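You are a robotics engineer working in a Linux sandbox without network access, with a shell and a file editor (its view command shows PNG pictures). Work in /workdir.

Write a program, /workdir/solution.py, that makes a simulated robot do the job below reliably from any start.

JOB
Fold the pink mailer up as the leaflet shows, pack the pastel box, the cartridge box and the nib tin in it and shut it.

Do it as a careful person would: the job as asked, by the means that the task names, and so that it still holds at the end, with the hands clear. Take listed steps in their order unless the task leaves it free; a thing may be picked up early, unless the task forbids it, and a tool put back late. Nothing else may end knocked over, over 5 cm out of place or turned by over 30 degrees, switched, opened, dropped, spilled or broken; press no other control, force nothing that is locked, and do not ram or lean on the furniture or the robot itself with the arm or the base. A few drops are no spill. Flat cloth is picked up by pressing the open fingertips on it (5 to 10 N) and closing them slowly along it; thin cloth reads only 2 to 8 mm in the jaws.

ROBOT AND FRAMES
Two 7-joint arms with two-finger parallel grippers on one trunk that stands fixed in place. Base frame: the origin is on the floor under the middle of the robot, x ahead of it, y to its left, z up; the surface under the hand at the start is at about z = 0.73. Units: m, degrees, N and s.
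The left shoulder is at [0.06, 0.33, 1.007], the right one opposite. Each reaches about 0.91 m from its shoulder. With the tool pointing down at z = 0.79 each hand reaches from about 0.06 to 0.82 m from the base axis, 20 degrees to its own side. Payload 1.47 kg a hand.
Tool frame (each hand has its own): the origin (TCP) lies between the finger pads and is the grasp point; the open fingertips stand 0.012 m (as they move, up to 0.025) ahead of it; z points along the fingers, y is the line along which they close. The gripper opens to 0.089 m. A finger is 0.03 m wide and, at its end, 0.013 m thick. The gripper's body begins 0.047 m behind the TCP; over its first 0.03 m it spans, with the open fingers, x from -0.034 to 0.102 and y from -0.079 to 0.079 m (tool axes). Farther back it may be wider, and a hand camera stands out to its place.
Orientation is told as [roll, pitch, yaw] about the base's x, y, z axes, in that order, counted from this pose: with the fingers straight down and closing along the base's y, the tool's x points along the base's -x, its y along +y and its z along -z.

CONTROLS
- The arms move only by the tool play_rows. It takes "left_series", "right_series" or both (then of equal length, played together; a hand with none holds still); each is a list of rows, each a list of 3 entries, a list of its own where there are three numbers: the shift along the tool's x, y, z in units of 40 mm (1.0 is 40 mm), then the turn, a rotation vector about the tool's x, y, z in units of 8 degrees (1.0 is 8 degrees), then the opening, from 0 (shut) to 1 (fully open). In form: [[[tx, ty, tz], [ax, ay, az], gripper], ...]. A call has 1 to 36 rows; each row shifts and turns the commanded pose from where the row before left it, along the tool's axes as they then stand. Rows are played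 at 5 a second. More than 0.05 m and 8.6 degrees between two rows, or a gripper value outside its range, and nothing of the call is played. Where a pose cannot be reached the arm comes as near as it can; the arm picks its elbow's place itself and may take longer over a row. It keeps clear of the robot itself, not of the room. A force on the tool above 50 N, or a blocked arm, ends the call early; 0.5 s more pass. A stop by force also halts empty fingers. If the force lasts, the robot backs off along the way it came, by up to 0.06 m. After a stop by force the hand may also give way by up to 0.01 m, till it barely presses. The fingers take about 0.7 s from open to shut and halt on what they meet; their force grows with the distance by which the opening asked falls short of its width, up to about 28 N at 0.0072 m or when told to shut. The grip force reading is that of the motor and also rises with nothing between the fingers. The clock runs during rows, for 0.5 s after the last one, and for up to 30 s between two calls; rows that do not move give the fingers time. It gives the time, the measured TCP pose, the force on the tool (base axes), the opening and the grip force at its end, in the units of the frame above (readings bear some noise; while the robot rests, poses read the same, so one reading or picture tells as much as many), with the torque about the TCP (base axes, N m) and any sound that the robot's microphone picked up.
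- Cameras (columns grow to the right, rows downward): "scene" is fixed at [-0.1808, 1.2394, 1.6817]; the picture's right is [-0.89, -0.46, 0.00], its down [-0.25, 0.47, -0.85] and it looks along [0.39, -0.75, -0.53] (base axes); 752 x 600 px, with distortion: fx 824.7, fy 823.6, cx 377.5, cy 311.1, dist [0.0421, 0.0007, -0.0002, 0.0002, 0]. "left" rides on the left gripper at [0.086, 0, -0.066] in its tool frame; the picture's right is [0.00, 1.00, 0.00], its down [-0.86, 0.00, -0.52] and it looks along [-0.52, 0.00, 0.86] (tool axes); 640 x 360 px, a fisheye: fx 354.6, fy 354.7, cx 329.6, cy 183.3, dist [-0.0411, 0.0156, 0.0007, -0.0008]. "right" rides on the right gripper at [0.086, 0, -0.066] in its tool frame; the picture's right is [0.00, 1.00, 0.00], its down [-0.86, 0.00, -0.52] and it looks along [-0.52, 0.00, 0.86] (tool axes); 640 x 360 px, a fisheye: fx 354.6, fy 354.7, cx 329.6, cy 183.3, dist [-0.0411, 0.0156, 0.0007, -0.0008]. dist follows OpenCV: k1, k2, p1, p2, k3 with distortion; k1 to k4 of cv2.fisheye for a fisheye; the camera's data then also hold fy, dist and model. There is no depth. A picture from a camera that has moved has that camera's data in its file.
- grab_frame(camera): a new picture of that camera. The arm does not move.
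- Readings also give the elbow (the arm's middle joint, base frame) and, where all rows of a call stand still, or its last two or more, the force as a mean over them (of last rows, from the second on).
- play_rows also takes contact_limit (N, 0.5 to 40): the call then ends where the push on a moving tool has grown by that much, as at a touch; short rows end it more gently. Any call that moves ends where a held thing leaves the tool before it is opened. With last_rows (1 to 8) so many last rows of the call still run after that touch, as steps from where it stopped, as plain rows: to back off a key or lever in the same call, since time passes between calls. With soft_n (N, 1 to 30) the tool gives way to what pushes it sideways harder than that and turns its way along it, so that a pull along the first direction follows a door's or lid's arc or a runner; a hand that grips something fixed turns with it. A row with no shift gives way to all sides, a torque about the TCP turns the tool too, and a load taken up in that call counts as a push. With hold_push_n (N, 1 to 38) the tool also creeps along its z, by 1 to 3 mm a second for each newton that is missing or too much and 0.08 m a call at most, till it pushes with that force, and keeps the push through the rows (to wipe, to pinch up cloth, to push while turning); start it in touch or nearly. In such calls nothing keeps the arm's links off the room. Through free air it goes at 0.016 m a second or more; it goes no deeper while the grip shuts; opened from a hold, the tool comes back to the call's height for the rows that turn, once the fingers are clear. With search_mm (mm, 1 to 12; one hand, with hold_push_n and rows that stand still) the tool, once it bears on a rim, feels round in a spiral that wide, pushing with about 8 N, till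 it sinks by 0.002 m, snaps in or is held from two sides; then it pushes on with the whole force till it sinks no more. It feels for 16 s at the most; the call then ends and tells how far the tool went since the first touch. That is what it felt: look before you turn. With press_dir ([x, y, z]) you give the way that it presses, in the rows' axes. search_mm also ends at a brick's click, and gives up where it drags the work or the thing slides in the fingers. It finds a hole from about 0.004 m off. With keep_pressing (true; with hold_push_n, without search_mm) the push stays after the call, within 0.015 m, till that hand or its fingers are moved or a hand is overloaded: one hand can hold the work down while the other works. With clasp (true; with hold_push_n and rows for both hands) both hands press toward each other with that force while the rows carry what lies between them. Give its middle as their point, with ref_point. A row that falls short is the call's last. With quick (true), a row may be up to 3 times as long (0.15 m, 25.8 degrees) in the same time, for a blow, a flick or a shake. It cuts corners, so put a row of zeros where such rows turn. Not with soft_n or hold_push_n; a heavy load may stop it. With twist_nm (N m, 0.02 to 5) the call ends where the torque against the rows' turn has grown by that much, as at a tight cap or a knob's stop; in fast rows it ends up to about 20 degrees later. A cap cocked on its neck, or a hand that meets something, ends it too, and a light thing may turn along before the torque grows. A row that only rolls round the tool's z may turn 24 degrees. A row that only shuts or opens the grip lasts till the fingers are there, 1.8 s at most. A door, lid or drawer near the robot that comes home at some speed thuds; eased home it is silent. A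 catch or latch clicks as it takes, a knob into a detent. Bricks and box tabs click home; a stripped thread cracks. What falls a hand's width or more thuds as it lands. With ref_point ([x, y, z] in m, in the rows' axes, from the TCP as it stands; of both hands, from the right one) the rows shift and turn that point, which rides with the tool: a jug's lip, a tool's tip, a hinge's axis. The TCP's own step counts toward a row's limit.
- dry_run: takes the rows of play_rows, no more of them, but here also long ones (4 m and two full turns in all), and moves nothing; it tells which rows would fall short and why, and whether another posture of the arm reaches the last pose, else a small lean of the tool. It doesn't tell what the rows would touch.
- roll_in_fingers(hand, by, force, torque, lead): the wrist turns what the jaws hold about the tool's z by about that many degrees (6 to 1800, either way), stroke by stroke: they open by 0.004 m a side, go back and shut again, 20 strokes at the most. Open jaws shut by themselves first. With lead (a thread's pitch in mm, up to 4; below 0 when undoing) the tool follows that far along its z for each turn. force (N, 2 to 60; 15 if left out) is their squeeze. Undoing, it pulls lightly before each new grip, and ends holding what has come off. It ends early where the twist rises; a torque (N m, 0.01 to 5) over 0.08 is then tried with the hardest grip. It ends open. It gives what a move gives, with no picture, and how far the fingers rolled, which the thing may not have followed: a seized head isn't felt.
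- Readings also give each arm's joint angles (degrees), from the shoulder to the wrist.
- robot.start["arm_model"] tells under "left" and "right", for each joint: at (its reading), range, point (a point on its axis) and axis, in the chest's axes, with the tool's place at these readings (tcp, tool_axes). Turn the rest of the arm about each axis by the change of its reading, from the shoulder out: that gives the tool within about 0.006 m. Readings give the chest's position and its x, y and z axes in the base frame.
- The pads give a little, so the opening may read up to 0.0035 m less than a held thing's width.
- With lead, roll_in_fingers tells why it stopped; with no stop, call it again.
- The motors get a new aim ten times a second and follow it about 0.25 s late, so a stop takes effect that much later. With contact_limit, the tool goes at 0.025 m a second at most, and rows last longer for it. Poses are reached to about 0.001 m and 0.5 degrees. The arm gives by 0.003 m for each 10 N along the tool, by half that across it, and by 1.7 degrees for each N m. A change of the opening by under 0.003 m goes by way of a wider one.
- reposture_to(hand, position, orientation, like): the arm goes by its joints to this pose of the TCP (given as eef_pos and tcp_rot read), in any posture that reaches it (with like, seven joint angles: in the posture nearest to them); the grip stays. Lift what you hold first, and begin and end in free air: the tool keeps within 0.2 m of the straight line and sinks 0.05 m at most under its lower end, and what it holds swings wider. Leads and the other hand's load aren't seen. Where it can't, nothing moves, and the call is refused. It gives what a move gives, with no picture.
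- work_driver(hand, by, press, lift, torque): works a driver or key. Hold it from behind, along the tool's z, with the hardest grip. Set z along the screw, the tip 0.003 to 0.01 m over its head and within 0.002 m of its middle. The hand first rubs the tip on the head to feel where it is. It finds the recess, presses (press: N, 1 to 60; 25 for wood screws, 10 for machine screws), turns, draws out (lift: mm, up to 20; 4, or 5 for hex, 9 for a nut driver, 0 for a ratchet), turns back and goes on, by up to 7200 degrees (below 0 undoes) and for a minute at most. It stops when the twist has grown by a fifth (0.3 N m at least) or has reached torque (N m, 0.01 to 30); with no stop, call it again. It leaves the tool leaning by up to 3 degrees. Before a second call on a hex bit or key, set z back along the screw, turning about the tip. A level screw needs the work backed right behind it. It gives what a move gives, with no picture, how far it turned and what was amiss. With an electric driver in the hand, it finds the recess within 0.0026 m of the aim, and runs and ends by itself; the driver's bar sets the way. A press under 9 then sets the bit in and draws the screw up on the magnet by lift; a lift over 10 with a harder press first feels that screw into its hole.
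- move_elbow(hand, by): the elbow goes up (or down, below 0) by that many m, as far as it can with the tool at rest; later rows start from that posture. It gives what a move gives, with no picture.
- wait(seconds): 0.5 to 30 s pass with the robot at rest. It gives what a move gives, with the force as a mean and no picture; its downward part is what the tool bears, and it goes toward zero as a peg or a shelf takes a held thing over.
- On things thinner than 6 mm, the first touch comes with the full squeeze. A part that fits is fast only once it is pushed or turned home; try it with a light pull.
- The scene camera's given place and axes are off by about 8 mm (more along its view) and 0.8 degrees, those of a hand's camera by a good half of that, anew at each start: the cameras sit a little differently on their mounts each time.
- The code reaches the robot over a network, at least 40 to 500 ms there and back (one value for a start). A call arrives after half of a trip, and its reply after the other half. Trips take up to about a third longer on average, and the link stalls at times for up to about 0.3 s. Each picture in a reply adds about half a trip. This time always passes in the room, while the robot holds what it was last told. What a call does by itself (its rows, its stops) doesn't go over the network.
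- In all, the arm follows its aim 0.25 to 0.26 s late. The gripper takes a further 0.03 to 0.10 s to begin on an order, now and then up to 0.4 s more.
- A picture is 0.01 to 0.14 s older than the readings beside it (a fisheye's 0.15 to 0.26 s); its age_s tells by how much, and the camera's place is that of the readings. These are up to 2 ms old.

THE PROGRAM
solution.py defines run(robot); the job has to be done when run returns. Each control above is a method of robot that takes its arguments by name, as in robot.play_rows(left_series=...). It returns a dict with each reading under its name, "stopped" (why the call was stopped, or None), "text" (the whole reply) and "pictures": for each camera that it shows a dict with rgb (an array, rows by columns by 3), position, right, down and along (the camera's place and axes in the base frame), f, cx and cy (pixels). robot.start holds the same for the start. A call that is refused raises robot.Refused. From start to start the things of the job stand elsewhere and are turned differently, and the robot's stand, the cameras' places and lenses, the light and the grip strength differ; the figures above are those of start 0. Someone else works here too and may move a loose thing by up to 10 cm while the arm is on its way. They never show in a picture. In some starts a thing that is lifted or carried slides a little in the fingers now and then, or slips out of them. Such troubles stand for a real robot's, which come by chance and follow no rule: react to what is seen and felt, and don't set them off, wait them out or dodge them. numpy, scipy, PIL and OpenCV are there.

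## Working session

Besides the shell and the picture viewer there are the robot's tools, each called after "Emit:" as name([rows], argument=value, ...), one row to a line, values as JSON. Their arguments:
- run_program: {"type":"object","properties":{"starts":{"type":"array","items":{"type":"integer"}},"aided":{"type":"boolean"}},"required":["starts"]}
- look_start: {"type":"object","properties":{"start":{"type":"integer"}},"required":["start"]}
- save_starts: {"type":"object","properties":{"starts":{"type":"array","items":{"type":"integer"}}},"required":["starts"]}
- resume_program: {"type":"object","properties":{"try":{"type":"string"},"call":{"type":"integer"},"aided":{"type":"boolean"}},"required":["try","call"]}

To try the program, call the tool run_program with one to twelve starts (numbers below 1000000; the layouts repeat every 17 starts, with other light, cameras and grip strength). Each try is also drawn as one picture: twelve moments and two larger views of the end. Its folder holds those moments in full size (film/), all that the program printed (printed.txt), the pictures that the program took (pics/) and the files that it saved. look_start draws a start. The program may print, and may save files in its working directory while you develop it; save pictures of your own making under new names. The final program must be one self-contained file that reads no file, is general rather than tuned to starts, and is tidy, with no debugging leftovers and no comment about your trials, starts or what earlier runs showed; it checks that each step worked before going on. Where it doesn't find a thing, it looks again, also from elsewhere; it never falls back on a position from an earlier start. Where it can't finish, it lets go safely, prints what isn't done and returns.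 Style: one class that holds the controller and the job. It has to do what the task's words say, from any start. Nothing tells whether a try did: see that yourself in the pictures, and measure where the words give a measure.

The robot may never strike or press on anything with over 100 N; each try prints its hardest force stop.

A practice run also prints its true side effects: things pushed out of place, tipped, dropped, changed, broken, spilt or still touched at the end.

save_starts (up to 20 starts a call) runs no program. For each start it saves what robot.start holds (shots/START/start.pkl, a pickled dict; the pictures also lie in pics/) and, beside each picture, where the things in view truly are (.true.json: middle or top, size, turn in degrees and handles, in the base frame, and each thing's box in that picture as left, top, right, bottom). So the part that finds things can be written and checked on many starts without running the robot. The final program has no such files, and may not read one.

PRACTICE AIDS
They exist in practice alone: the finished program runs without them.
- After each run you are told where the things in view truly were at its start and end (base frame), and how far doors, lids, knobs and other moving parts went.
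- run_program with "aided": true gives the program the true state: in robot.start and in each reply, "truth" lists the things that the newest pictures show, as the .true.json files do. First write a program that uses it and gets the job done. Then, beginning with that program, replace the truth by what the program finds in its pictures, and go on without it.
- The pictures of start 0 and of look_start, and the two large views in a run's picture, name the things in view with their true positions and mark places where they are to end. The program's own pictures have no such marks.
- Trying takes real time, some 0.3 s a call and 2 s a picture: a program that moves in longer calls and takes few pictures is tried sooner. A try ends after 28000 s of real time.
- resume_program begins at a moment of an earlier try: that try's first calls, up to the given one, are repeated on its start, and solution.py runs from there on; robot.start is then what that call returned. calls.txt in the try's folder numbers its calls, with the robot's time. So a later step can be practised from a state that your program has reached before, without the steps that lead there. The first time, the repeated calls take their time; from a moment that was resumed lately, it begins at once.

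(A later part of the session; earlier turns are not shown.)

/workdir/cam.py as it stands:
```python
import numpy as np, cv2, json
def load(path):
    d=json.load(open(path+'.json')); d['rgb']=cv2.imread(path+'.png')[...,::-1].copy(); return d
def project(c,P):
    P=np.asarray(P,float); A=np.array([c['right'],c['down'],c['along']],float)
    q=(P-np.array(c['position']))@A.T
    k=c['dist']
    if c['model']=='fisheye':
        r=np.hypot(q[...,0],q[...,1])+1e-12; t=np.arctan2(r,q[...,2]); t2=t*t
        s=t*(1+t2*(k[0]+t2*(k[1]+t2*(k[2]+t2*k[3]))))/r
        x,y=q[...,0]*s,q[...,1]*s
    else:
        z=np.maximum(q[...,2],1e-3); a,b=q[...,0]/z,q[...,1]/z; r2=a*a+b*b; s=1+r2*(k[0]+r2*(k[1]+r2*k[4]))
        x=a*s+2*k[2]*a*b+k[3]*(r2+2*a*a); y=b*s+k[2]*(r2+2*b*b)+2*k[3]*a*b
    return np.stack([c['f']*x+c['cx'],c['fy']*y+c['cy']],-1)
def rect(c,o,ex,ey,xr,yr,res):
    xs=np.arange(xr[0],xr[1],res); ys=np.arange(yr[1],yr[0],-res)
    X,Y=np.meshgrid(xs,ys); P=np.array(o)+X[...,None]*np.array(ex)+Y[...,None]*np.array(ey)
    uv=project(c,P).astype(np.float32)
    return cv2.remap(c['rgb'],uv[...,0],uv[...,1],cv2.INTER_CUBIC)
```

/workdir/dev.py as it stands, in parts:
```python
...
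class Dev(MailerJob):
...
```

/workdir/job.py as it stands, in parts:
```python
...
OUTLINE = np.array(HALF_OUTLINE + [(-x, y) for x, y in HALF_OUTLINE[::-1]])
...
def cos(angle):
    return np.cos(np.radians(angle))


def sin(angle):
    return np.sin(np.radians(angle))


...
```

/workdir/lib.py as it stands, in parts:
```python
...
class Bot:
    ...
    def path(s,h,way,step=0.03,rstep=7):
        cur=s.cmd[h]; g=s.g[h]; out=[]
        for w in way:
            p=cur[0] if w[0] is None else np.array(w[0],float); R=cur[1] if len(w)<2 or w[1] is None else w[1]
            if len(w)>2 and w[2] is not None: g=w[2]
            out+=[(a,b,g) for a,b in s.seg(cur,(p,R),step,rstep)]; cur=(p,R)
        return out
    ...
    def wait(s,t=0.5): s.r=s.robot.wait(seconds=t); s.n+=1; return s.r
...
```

View /workdir/v/b.png

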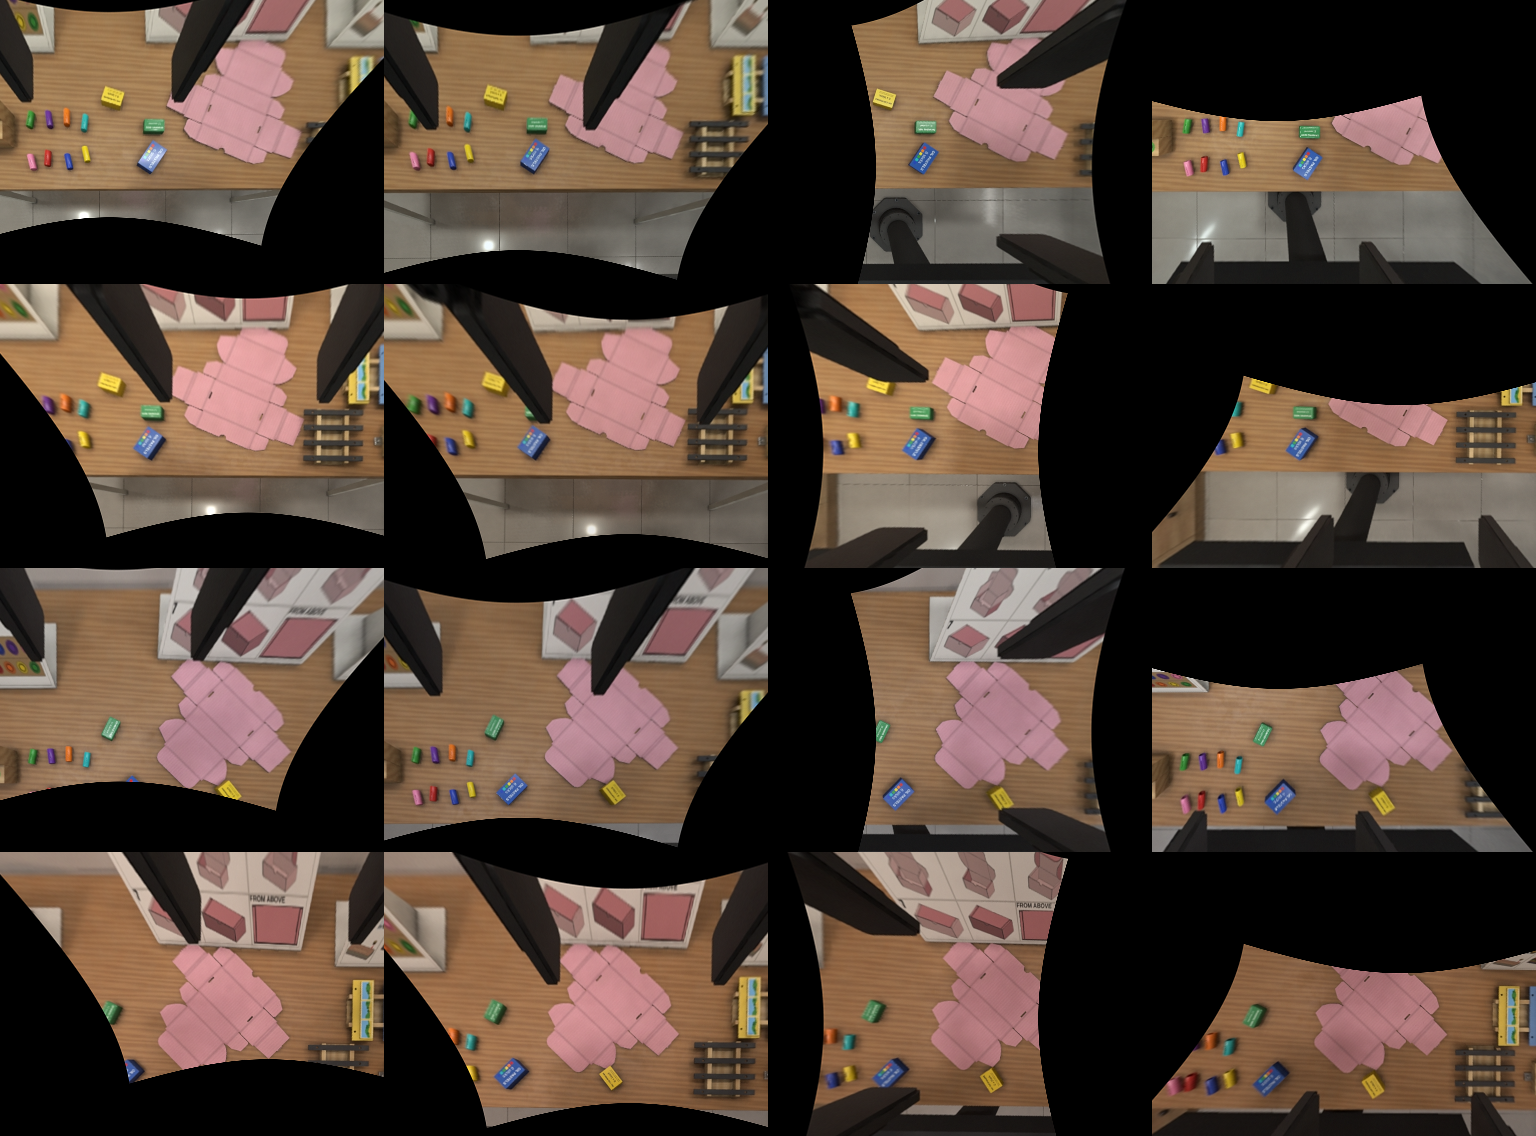

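```bash
cd /workdir; python3 -c "
import json
for s in range(17):
    T={}
    for c in ('scene','left','right'):
        for t in json.load(open('shots/%d/pics/000_%s.true.json'%(s,c)))['things']: T[t['name']]=t
    print(s,T['pink mailer']['foot_top_z'],' '.join('%s:%d/%.1f'%(''.join(w[0] for w in k.split()[2:]),round(1000*t['centre'][2]-731),t.get('now',0)) for k,t in T.items() if k.startswith('pink mailer') and 'centre' in t))
"
cat > solution.py <<'E'
import sys; sys.path.insert(0,'/workdir')
from dev import *
def run(robot):
    s=Dev(robot)
    for k in range(8):
        q=robot.wait(seconds=20); q=robot.grab_frame(camera='right')
        print([(t['centre'],t['yaw']) for t in q['truth'] if t['name']=='pink mailer'])
E
```

```text
0 [0.73, 0.733] :0/0.0 tf:0/-0.0 l:0/-0.0 rlw:0/0.0 llw:0/0.0 bw:0/-0.0 rbe:0/0.0 lbe:0/0.0 row:0/-0.0
1 [0.73, 0.733] :0/0.0 riw:0/-0.0 rwt:0/-0.0 row:0/-0.0
2 [0.73, 0.733] :0/0.0 rlw:0/0.0 rbe:0/0.0 l:0/-0.0 bw:0/-0.0 tf:0/-0.0 row:0/-0.0 rwt:0/-0.0 riw:0/-0.0 llw:0/0.0 lbe:0/0.0 rfe:0/-0.0
3 [0.73, 0.735] :1/0.0 l:1/0.0 rlw:1/0.2 tf:1/0.1 bw:1/0.8 rbe:1/0.1 llw:1/0.3 lbe:1/0.2 row:2/-0.1
4 [0.73, 0.733] :0/0.0 liw:0/-0.0 lwt:0/-0.0 fw:0/0.0
5 [0.73, 0.735] :2/0.0 rfe:1/1.0 fw:2/0.1 row:1/0.9 rwt:1/0.1 riw:1/0.1
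6 [0.73, 0.733] :0/0.0 rlw:0/0.0 rbe:0/0.0 row:0/-0.0 rwt:0/-0.0 l:0/-0.0
7 [0.73, 0.733] :0/0.0 bw:0/-0.0 lbe:0/0.0 low:0/-0.0 l:0/-0.0 fw:0/0.0 llw:0/0.0
8 [0.73, 0.733] :0/0.0 l:0/-0.0 bw:0/-0.0 rlw:0/0.0 tf:0/-0.0 rbe:0/0.0 llw:0/0.0 lbe:0/0.0 row:0/-0.0 rwt:0/-0.0 low:0/-0.0
9 [0.73, 0.733] :0/0.0 fw:0/0.0 rfe:0/-0.0 lfe:0/-0.0 row:0/-0.0 low:0/-0.0 rwt:0/-0.0 lwt:0/-0.0 bw:0/-0.0 riw:0/-0.0 liw:0/-0.0 rbe:0/0.0
10 [0.73, 0.733] :0/0.0 fw:0/0.0 lfe:0/-0.0 rfe:0/-0.0 low:0/-0.0 liw:0/-0.0 lwt:0/-0.0 row:0/-0.0
11 [0.73, 0.733] :0/0.0 rbe:0/0.0 rwt:0/-0.0 row:0/-0.0 riw:0/-0.0 rlw:0/0.0 rfe:0/-0.0
12 [0.73, 0.733] :0/0.0 row:0/-0.0 rwt:0/-0.0 riw:0/-0.0 rbe:0/0.0 rfe:0/-0.0 bw:0/-0.0 rlw:0/0.0 fw:0/0.0
13 [0.73, 0.733] :0/0.0 rbe:0/0.0 row:0/-0.0 rwt:0/-0.0 riw:0/-0.0 bw:0/-0.0 rlw:0/0.0 rfe:0/-0.0 l:0/-0.0 fw:0/0.0
14 [0.73, 0.733] :0/0.0 row:0/-0.0 fw:0/0.0 bw:0/-0.0 rfe:0/-0.0 rbe:0/0.0 rwt:0/-0.0 riw:0/-0.0 l:0/-0.0 low:0/-0.0 rlw:0/0.0
15 [0.73, 0.733] :0/0.0 bw:0/-0.0 fw:0/0.0 low:0/-0.0 row:0/-0.0 lbe:0/0.0 rbe:0/0.0 lfe:0/-0.0 rfe:0/-0.0 lwt:0/-0.0 rwt:0/-0.0 l:0/-0.0
16 [0.73, 0.736] :2/0.0 lwt:2/-0.1 liw:2/0.2 low:2/-0.1 lfe:4/-0.1 lbe:1/0.4 fw:4/-0.1 llw:1/0.6
```

Emit:
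run_program(starts=[5,16], aided=true)

```text
start 5: the program ran to its end; ended at 167 s after 16 calls; force stops 0; side effects: none; picture: runs/111_start5/film.png
truly, at the start (base frame, m): pink mailer middle [0.637, -0.206, 0.733], turned -112.0 degrees; pastel box middle [0.519, 0.044, 0.739], turned 146.0 degrees; pink mailer inside top [0.641, -0.208, 0.734], turned -112.0 degrees; cartridge box middle [0.692, 0.157, 0.738], turned 72.0 degrees; nib tin middle [0.61, 0.038, 0.738], turned 89.0 degrees; yellow art marker cap middle [0.528, 0.236, 0.74], turned 102.0 degrees; blue art marker cap middle [0.507, 0.286, 0.74], turned 102.0 degrees; pink mailer right front ear middle [0.527, -0.276, 0.732], turned to 1.0 degrees (shut 90.0, open 0.0); red art marker cap middle [0.517, 0.347, 0.74], turned 87.0 degrees; teal art marker cap middle [0.62, 0.239, 0.74], turned 82.0 degrees; pink mailer front wall middle [0.566, -0.178, 0.733], turned to 0.1 degrees (shut 90.0, open 0.0); pink art marker cap middle [0.506, 0.392, 0.74], turned 103.0 degrees; orange art marker cap middle [0.636, 0.291, 0.74], turned 89.0 degrees; pink mailer right outer wall middle [0.593, -0.314, 0.732], turned to 0.9 degrees (shut 90.0, open 0.0); pink mailer right wall top middle [0.581, -0.342, 0.732], turned to 0.1 degrees (shut 90.0, open 0.0); pink mailer right inner wall middle [0.57, -0.37, 0.732], turned to 0.1 degrees (shut 90.0, open 0.0)
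truly, at the end (base frame, m): pink mailer middle [0.657, -0.184, 0.733], turned -115.0 degrees; pastel box middle [0.519, 0.044, 0.739], turned 146.0 degrees; pink mailer inside top [0.66, -0.185, 0.734], turned -115.0 degrees; cartridge box middle [0.692, 0.157, 0.738], turned 72.0 degrees; nib tin middle [0.61, 0.038, 0.738], turned 89.0 degrees; yellow art marker cap middle [0.528, 0.236, 0.74], turned 102.0 degrees; blue art marker cap middle [0.507, 0.286, 0.74], turned 102.0 degrees; pink mailer right front ear middle [0.544, -0.248, 0.732], turned to 0.9 degrees (shut 90.0, open 0.0); red art marker cap middle [0.517, 0.347, 0.74], turned 87.0 degrees; teal art marker cap middle [0.62, 0.239, 0.74], turned 82.0 degrees; pink art marker cap middle [0.506, 0.392, 0.74], turned 103.0 degrees; orange art marker cap middle [0.636, 0.291, 0.74], turned 89.0 degrees; pink mailer front wall middle [0.587, -0.152, 0.733], turned to 0.0 degrees (shut 90.0, open 0.0); pink mailer right inner wall middle [0.582, -0.344, 0.732], turned to 0.1 degrees (shut 90.0, open 0.0); pink mailer right wall top middle [0.595, -0.317, 0.732], turned to 0.0 degrees (shut 90.0, open 0.0); pink mailer right outer wall middle [0.608, -0.289, 0.732], turned to 0.7 degrees (shut 90.0, open 0.0)
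truly, parts that move: pink mailer right front ear turns from 90 (shut) to 0 (open) degrees: 1 at the start, 0.9 to 1 on the way, 0.9 at the end; pink mailer front wall turns from 90 (shut) to 0 (open) degrees: 0.1 at the start, 0 to 0.1 on the way, 0 at the end; pink mailer right outer wall turns from 90 (shut) to 0 (open) degrees: 0.9 at the start, 0.7 to 0.9 on the way, 0.7 at the end; pink mailer right wall top turns from 90 (shut) to 0 (open) degrees: 0.1 at the start, 0 to 0.1 on the way, 0 at the end; pink mailer right inner wall turns from 90 (shut) to 0 (open) degrees: 0.1 at the start, 0.1 to 0.1 on the way, 0.1 at the end
[([0.654, -0.178, 0.733], -120.0)]
[([0.654, -0.18, 0.733], -120.0)]
[([0.655, -0.183, 0.733], -118.0)]
[([0.656, -0.184, 0.733], -118.0)]
[([0.656, -0.184, 0.733], -117.0)]
[([0.656, -0.184, 0.733], -116.0)]
[([0.656, -0.184, 0.733], -115.0)]
[([0.657, -0.184, 0.733], -115.0)]

start 16: the program ran to its end; ended at 172 s after 16 calls; force stops 0; side effects: none; picture: runs/111_start16/film.png
truly, at the start (base frame, m): pink mailer middle [0.555, -0.184, 0.733], turned 45.0 degrees; pastel box middle [0.329, 0.118, 0.739], turned 135.0 degrees; pink mailer inside top [0.552, -0.181, 0.734], turned 45.0 degrees; cartridge box middle [0.324, -0.17, 0.738], turned 38.0 degrees; nib tin middle [0.509, 0.168, 0.738], turned 154.0 degrees; pink mailer left wall top middle [0.452, -0.288, 0.733], turned to -0.1 degrees (shut 90.0, open 0.0); pink mailer left inner wall middle [0.43, -0.31, 0.733], turned to 0.2 degrees (shut 90.0, open 0.0); pink mailer left outer wall middle [0.473, -0.266, 0.733], turned to -0.1 degrees (shut 90.0, open 0.0); pink mailer left front ear middle [0.534, -0.312, 0.735], turned to -0.1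 degrees (shut 90.0, open 0.0); teal art marker cap middle [0.42, 0.239, 0.74], turned 82.0 degrees; pink mailer left back ear middle [0.427, -0.207, 0.732], turned to 0.4 degrees (shut 90.0, open 0.0); yellow art marker cap middle [0.328, 0.236, 0.74], turned 102.0 degrees; orange art marker cap middle [0.436, 0.291, 0.74], turned 89.0 degrees; pink mailer front wall middle [0.609, -0.237, 0.735], turned to -0.1 degrees (shut 90.0, open 0.0); pink mailer left lid wing middle [0.379, -0.146, 0.732], turned to 0.6 degrees (shut 90.0, open 0.0); album spacer middle [0.414, -0.495, 0.747], turned -90.0 degrees
truly, at the end (base frame, m): pink mailer middle [0.587, -0.287, 0.733], turned 50.0 degrees; pastel box middle [0.329, 0.118, 0.739], turned 135.0 degrees; pink mailer inside top [0.584, -0.284, 0.734], turned 50.0 degrees; cartridge box middle [0.315, -0.177, 0.738], turned 34.0 degrees; nib tin middle [0.509, 0.168, 0.738], turned 154.0 degrees; pink mailer left back ear middle [0.462, -0.32, 0.732], turned to 0.5 degrees (shut 90.0, open 0.0); pink mailer left lid wing middle [0.409, -0.264, 0.732], turned to 0.6 degrees (shut 90.0, open 0.0); teal art marker cap middle [0.42, 0.239, 0.74], turned 82.0 degrees; pink mailer left outer wall middle [0.513, -0.376, 0.733], turned to -0.1 degrees (shut 90.0, open 0.0); pink mailer back wall middle [0.528, -0.238, 0.732], turned to 1.0 degrees (shut 90.0, open 0.0); pink mailer left wall top middle [0.493, -0.4, 0.733], turned to -0.0 degrees (shut 90.0, open 0.0); pink mailer lid middle [0.471, -0.19, 0.732], turned to 0.2 degrees (shut 90.0, open 0.0); pink mailer left inner wall middle [0.474, -0.423, 0.733], turned to 0.2 degrees (shut 90.0, open 0.0); yellow art marker cap middle [0.328, 0.236, 0.74], turned 102.0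 degrees; orange art marker cap middle [0.436, 0.291, 0.74], turned 89.0 degrees; pink mailer left front ear middle [0.577, -0.416, 0.734], turned to -0.1 degrees (shut 90.0, open 0.0)
truly, parts that move: pink mailer left wall top turns from 90 (shut) to 0 (open) degrees: -0.1 at the start, -0.1 to -0 on the way, -0 at the end; pink mailer left inner wall turns from 90 (shut) to 0 (open) degrees: 0.2 at the start, 0.2 to 0.2 on the way, 0.2 at the end; pink mailer left outer wall turns from 90 (shut) to 0 (open) degrees: -0.1 at the start, -0.2 to -0.1 on the way, -0.1 at the end; pink mailer left front ear turns from 90 (shut) to 0 (open) degrees: -0.1 at the start, -0.1 to -0.1 on the way, -0.1 at the end; pink mailer left back ear turns from 90 (shut) to 0 (open) degrees: 0.4 at the start, 0.4 to 0.5 on the way, 0.5 at the end; pink mailer front wall turns from 90 (shut) to 0 (open) degrees: -0.1 at the start, -0.4 to -0 on the way, -0.4 at the end; pink mailer left lid wing turns from 90 (shut) to 0 (open) degrees: 0.6 at the start, 0.6 to 0.7 on the way, 0.6 at the end; pink mailer back wall turns from 90 (shut) to 0 (open) degrees: 1 at the start, 0.9 to 1.1 on the way, 1 at the end
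[([0.565, -0.211, 0.732], 47.0)]
[([0.572, -0.228, 0.733], 49.0)]
[([0.574, -0.238, 0.732], 49.0)]
[([0.576, -0.247, 0.733], 49.0)]
[([0.579, -0.257, 0.733], 50.0)]
[([0.581, -0.267, 0.733], 50.0)]
[([0.584, -0.277, 0.733], 50.0)]
[([0.587, -0.287, 0.733], 50.0)]
```

```bash
cd /workdir; cat > st.py <<'E'
import json,numpy as np,cv2
from cam import *
from job import OUTLINE
np.set_printoptions(precision=2,suppress=True,linewidth=200)
def uv(p): p=p.astype(float)+4; return np.stack([np.log(p[...,0]/p[...,1]),np.log(p[...,2]/p[...,1]),np.log(p[...,1])],-1)
for s in range(17):
  T={}
  for c in ('scene','left','right'):
    for t in json.load(open('shots/%d/pics/000_%s.true.json'%(s,c)))['things']: T[t['name']]=t
  for h in ('left','right'):
    c=load('shots/%d/pics/000_%s'%(s,h)); im=uv(cv2.GaussianBlur(c['rgb'],(0,0),0.8))
    def inside(name,poly,z):
        t=T[name]; a=np.radians(t['yaw']); R=np.array([[np.cos(a),-np.sin(a)],[np.sin(a),np.cos(a)]])
        P=np.c_[poly@R.T/1000+t['centre'][:2],np.full(len(poly),z)]
        m=np.zeros(im.shape[:2],np.uint8); cv2.fillPoly(m,[project(c,P).astype(np.int32)],1); return (m>0)&(c['rgb'].max(-1)>60)
    ok=(im[...,0]-im[...,1]>0.4)&(im[...,0]>0.1)&(im[...,0]<0.6)
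    w=np.median(im[ok],0); near=ok&(abs(im[...,:2]-w[:2]).max(-1)<0.15)
    out='%2d%s w%s sd%s'%(s,h[0],w,im[near].std(0))
    m=inside('pink mailer',OUTLINE*.8,.732)
    if m.sum()>200: out+=' pink%s'%(np.median(im[m],0)-w)
    if h=='left':
      for n in ('pastel box','cartridge box','nib tin'):
        m=inside(n,np.array([(1,1),(1,-1),(-1,-1),(-1,1)])*T[n]['size'][:2]*400,.747)
        if m.sum()>50: out+=' %s%s'%(n[0],np.median(im[m],0)-w)
    print(out)
E
python3 st.py
```

```text
 0l w[ 0.26 -0.36  4.57] sd[0.02 0.04 0.13] pink[0.06 0.38 0.17] p[-0.41  0.62  0.2 ] c[-0.12 -0.71  0.53]
 0r w[ 0.31 -0.39  4.5 ] sd[0.02 0.03 0.15] pink[0.05 0.39 0.25]
 1l w[ 0.32 -0.36  4.54] sd[0.02 0.04 0.17] pink[0.04 0.38 0.23] p[-0.53  0.74 -0.14] c[-0.12 -0.76  0.49] n[-0.69  0.    0.31]
 1r w[ 0.24 -0.29  4.71] sd[0.02 0.04 0.17] pink[0.04 0.38 0.31]
 2l w[ 0.26 -0.26  4.6 ] sd[0.02 0.04 0.16] pink[0.07 0.38 0.23] p[-0.41  0.6   0.23] c[-0.11 -0.77  0.49] n[-0.67  0.01  0.31]
 2r w[ 0.23 -0.27  4.57] sd[0.02 0.03 0.21] pink[0.06 0.38 0.28]
 3l w[ 0.25 -0.31  4.62] sd[0.03 0.04 0.15] pink[0.06 0.38 0.24] p[-0.41  0.61  0.07] c[-0.11 -0.72  0.48] n[-0.71 -0.    0.32]
 3r w[ 0.23 -0.31  4.5 ] sd[0.02 0.03 0.2 ] pink[0.05 0.39 0.33]
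 4l w[ 0.25 -0.28  4.53] sd[0.02 0.04 0.15] pink[0.06 0.38 0.25] p[-0.52  0.75 -0.08] c[-0.12 -0.62  0.57] n[-0.73 -0.04  0.23]
 4r w[ 0.27 -0.29  4.53] sd[0.03 0.04 0.18] pink[0.05 0.39 0.31]
 5l w[ 0.24 -0.35  4.84] sd[0.02 0.04 0.17] pink[0.05 0.38 0.23] p[-0.32  0.52  0.36] c[-0.13 -0.68  0.47] n[-0.65  0.03  0.29]
 5r w[ 0.28 -0.37  4.81] sd[0.04 0.04 0.24] pink[0.05 0.37 0.29]
 6l w[ 0.28 -0.33  4.61] sd[0.02 0.04 0.14] pink[0.04 0.38 0.29] p[-0.36  0.54  0.38] c[-0.12 -0.79  0.5 ] n[-0.77 -0.02  0.31]
 6r w[ 0.26 -0.32  4.62] sd[0.02 0.03 0.16] pink[0.04 0.39 0.3 ]
 7l w[ 0.27 -0.31  4.8 ] sd[0.02 0.04 0.12] pink[0.05 0.37 0.19] p[-0.46  0.64  0.12] c[-0.12 -0.66  0.48] n[-0.77 -0.04  0.19]
 7r w[ 0.28 -0.32  4.61] sd[0.03 0.03 0.17] pink[0.04 0.38 0.32]
 8l w[ 0.28 -0.3   4.68] sd[0.03 0.04 0.14] pink[0.05 0.37 0.11] p[-0.47  0.74 -0.34] c[-0.19 -0.09  0.6 ] n[-0.72 -0.    0.27]
 8r w[ 0.26 -0.3   4.84] sd[0.03 0.03 0.2 ] pink[0.04 0.38 0.21]
 9l w[ 0.31 -0.36  4.62] sd[0.03 0.04 0.15] pink[0.05 0.38 0.24] p[-0.34  0.52  0.47] c[-0.12 -0.79  0.49] n[-0.64  0.02  0.29]
 9r w[ 0.34 -0.37  4.48] sd[0.03 0.04 0.24] pink[0.05 0.38 0.29]
10l w[ 0.27 -0.28  4.53] sd[0.03 0.04 0.18] pink[0.05 0.38 0.25] p[-0.53  0.71  0.01] c[-0.18 -0.02  0.71] n[-0.69 -0.    0.29]
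10r w[ 0.37 -0.34  4.48] sd[0.03 0.05 0.24] pink[0.05 0.38 0.33]
11l w[ 0.28 -0.37  4.72] sd[0.02 0.04 0.15] pink[0.05 0.37 0.19] p[-0.37  0.54  0.38] c[-0.16 -0.09  0.57] n[-0.72 -0.01  0.28]
11r w[ 0.23 -0.34  4.5 ] sd[0.03 0.03 0.21] pink[0.05 0.4  0.31]
12l w[ 0.31 -0.42  4.63] sd[0.03 0.04 0.16] pink[0.04 0.38 0.22] p[-0.52  0.7   0.04] c[-0.12 -0.76  0.5 ] n[-0.74 -0.02  0.31]
12r w[ 0.29 -0.39  4.64] sd[0.04 0.04 0.22] pink[0.03 0.39 0.29]
13l w[ 0.27 -0.34  4.43] sd[0.02 0.04 0.13] pink[0.05 0.39 0.22] p[-0.59  0.75 -0.07] c[-0.12 -0.82  0.46] n[-0.55  0.13  0.47]
13r w[ 0.25 -0.35  4.69] sd[0.03 0.03 0.21] pink[0.05 0.39 0.3 ]
14l w[ 0.2  -0.28  4.76] sd[0.02 0.03 0.14] pink[0.05 0.37 0.19] p[-0.41  0.61  0.18] c[-0.14 -0.38  0.55] n[-0.76 -0.03  0.29]
14r w[ 0.24 -0.3   4.7 ] sd[0.03 0.03 0.21] pink[0.04 0.38 0.26]
15l w[ 0.23 -0.32  4.81] sd[0.03 0.04 0.15] pink[0.06 0.37 0.18] p[-0.58  0.77 -0.08] c[-0.12 -0.63  0.45] n[-0.57  0.1   0.38]
15r w[ 0.21 -0.3   4.79] sd[0.02 0.03 0.2 ] pink[0.04 0.38 0.26]
16l w[ 0.25 -0.29  4.76] sd[0.02 0.04 0.13] pink[0.05 0.38 0.16] c[-0.11 -0.93  0.44] n[-0.59  0.09  0.4 ]
16r w[ 0.33 -0.36  4.66] sd[0.03 0.04 0.19] pink[0.04 0.38 0.25]
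```

```bash
cd /workdir; python3 -c "
import pickle,numpy as np
from scipy.spatial.transform import Rotation as R
np.set_printoptions(precision=3,suppress=True,linewidth=200)
for s in range(0,17,2):
    st=pickle.load(open('shots/%d/start.pkl'%s,'rb'))
    for h in ('left','right'):
        p=st['pictures'][h]; M=R.from_euler('xyz',st[h+'_tcp_rot'],degrees=True).as_matrix()@np.diag([-1,1,-1])
        if h=='left' or s==0: print(s,h,p['model'],p['rgb'].shape,p['f'],p['fy'],p['cx'],p['cy'],p['dist'],(np.array(p['position'])-st[h+'_eef_pos'])@M,np.array(p['along'])@M,st['chest position'])
print(st.keys(),p.keys())
"
cat > t0.py <<'E'
import numpy as np,cv2,glob
from cam import *
c=load('runs/110_start0/pics/010_right'); c2=load('runs/110_start1/pics/005_right')
a=np.radians(-103); im=rect(c,(.336,-.126,.7326),(np.cos(a),np.sin(a),0),(-np.sin(a),np.cos(a),0),(-.22,.22),(-.12,.26),.0005)
a=np.radians(-170); im2=rect(c2,(.638,-.341,.7326),(np.cos(a),np.sin(a),0),(-np.sin(a),np.cos(a),0),(-.22,.22),(-.12,.26),.0005)
cv2.imwrite('v/b.png',np.hstack([im,im2])[...,::-1])
E
python3 t0.py
```

```text
0 left fisheye (360, 640, 3) 354.6 354.7 329.6 183.3 [-0.041  0.016  0.001 -0.001] [ 0.087  0.    -0.066] [-0.516 -0.001  0.856] [-0.0001, -0.0, 1.007]
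0 right fisheye (360, 640, 3) 354.6 354.7 329.6 183.3 [-0.041  0.016  0.001 -0.001] [ 0.087 -0.    -0.066] [-0.516 -0.002  0.857] [-0.0001, -0.0, 1.007]
2 left fisheye (360, 640, 3) 354.6 354.7 329.6 183.3 [-0.041  0.016  0.001 -0.001] [ 0.086 -0.    -0.067] [-0.517  0.001  0.856] [0.0, 0.0, 1.0071]
4 left fisheye (360, 640, 3) 354.6 354.7 329.6 183.3 [-0.041  0.016  0.001 -0.001] [ 0.086  0.001 -0.067] [-0.517  0.001  0.856] [0.0001, -0.0001, 1.007]
6 left fisheye (360, 640, 3) 354.6 354.7 329.6 183.3 [-0.041  0.016  0.001 -0.001] [ 0.087  0.    -0.066] [-0.518  0.     0.855] [0.0001, -0.0, 1.0069]
8 left fisheye (360, 640, 3) 354.6 354.7 329.6 183.3 [-0.041  0.016  0.001 -0.001] [ 0.086  0.    -0.067] [-0.517  0.002  0.856] [-0.0001, 0.0001, 1.007]
10 left fisheye (360, 640, 3) 354.6 354.7 329.6 183.3 [-0.041  0.016  0.001 -0.001] [ 0.087  0.    -0.067] [-0.517 -0.002  0.856] [0.0001, 0.0001, 1.007]
12 left fisheye (360, 640, 3) 354.6 354.7 329.6 183.3 [-0.041  0.016  0.001 -0.001] [ 0.087 -0.001 -0.067] [-0.518  0.001  0.856] [-0.0001, 0.0001, 1.007]
14 left fisheye (360, 640, 3) 354.6 354.7 329.6 183.3 [-0.041  0.016  0.001 -0.001] [ 0.087 -0.    -0.067] [-0.517 -0.001  0.856] [-0.0001, -0.0, 1.007]
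16 left fisheye (360, 640, 3) 354.6 354.7 329.6 183.3 [-0.041  0.016  0.001 -0.001] [ 0.086 -0.    -0.067] [-0.518 -0.001  0.856] [0.0001, 0.0, 1.0069]
dict_keys(['stopped', 'text', 'time', 'left_eef_pos', 'left_tcp_rot', 'left_contact_force', 'left_moment', 'left_finger_gap', 'left_finger_force', 'left_joint angles', 'left_elbow', 'right_eef_pos', 'right_tcp_rot', 'right_contact_force', 'right_moment', 'right_finger_gap', 'right_finger_force', 'right_joint angles', 'right_elbow', 'chest position', 'chest axes', 'pictures', 'arm_model']) dict_keys(['position', 'right', 'down', 'along', 'f', 'cx', 'cy', 'fy', 'dist', 'model', 'age_s', 'rgb'])
```

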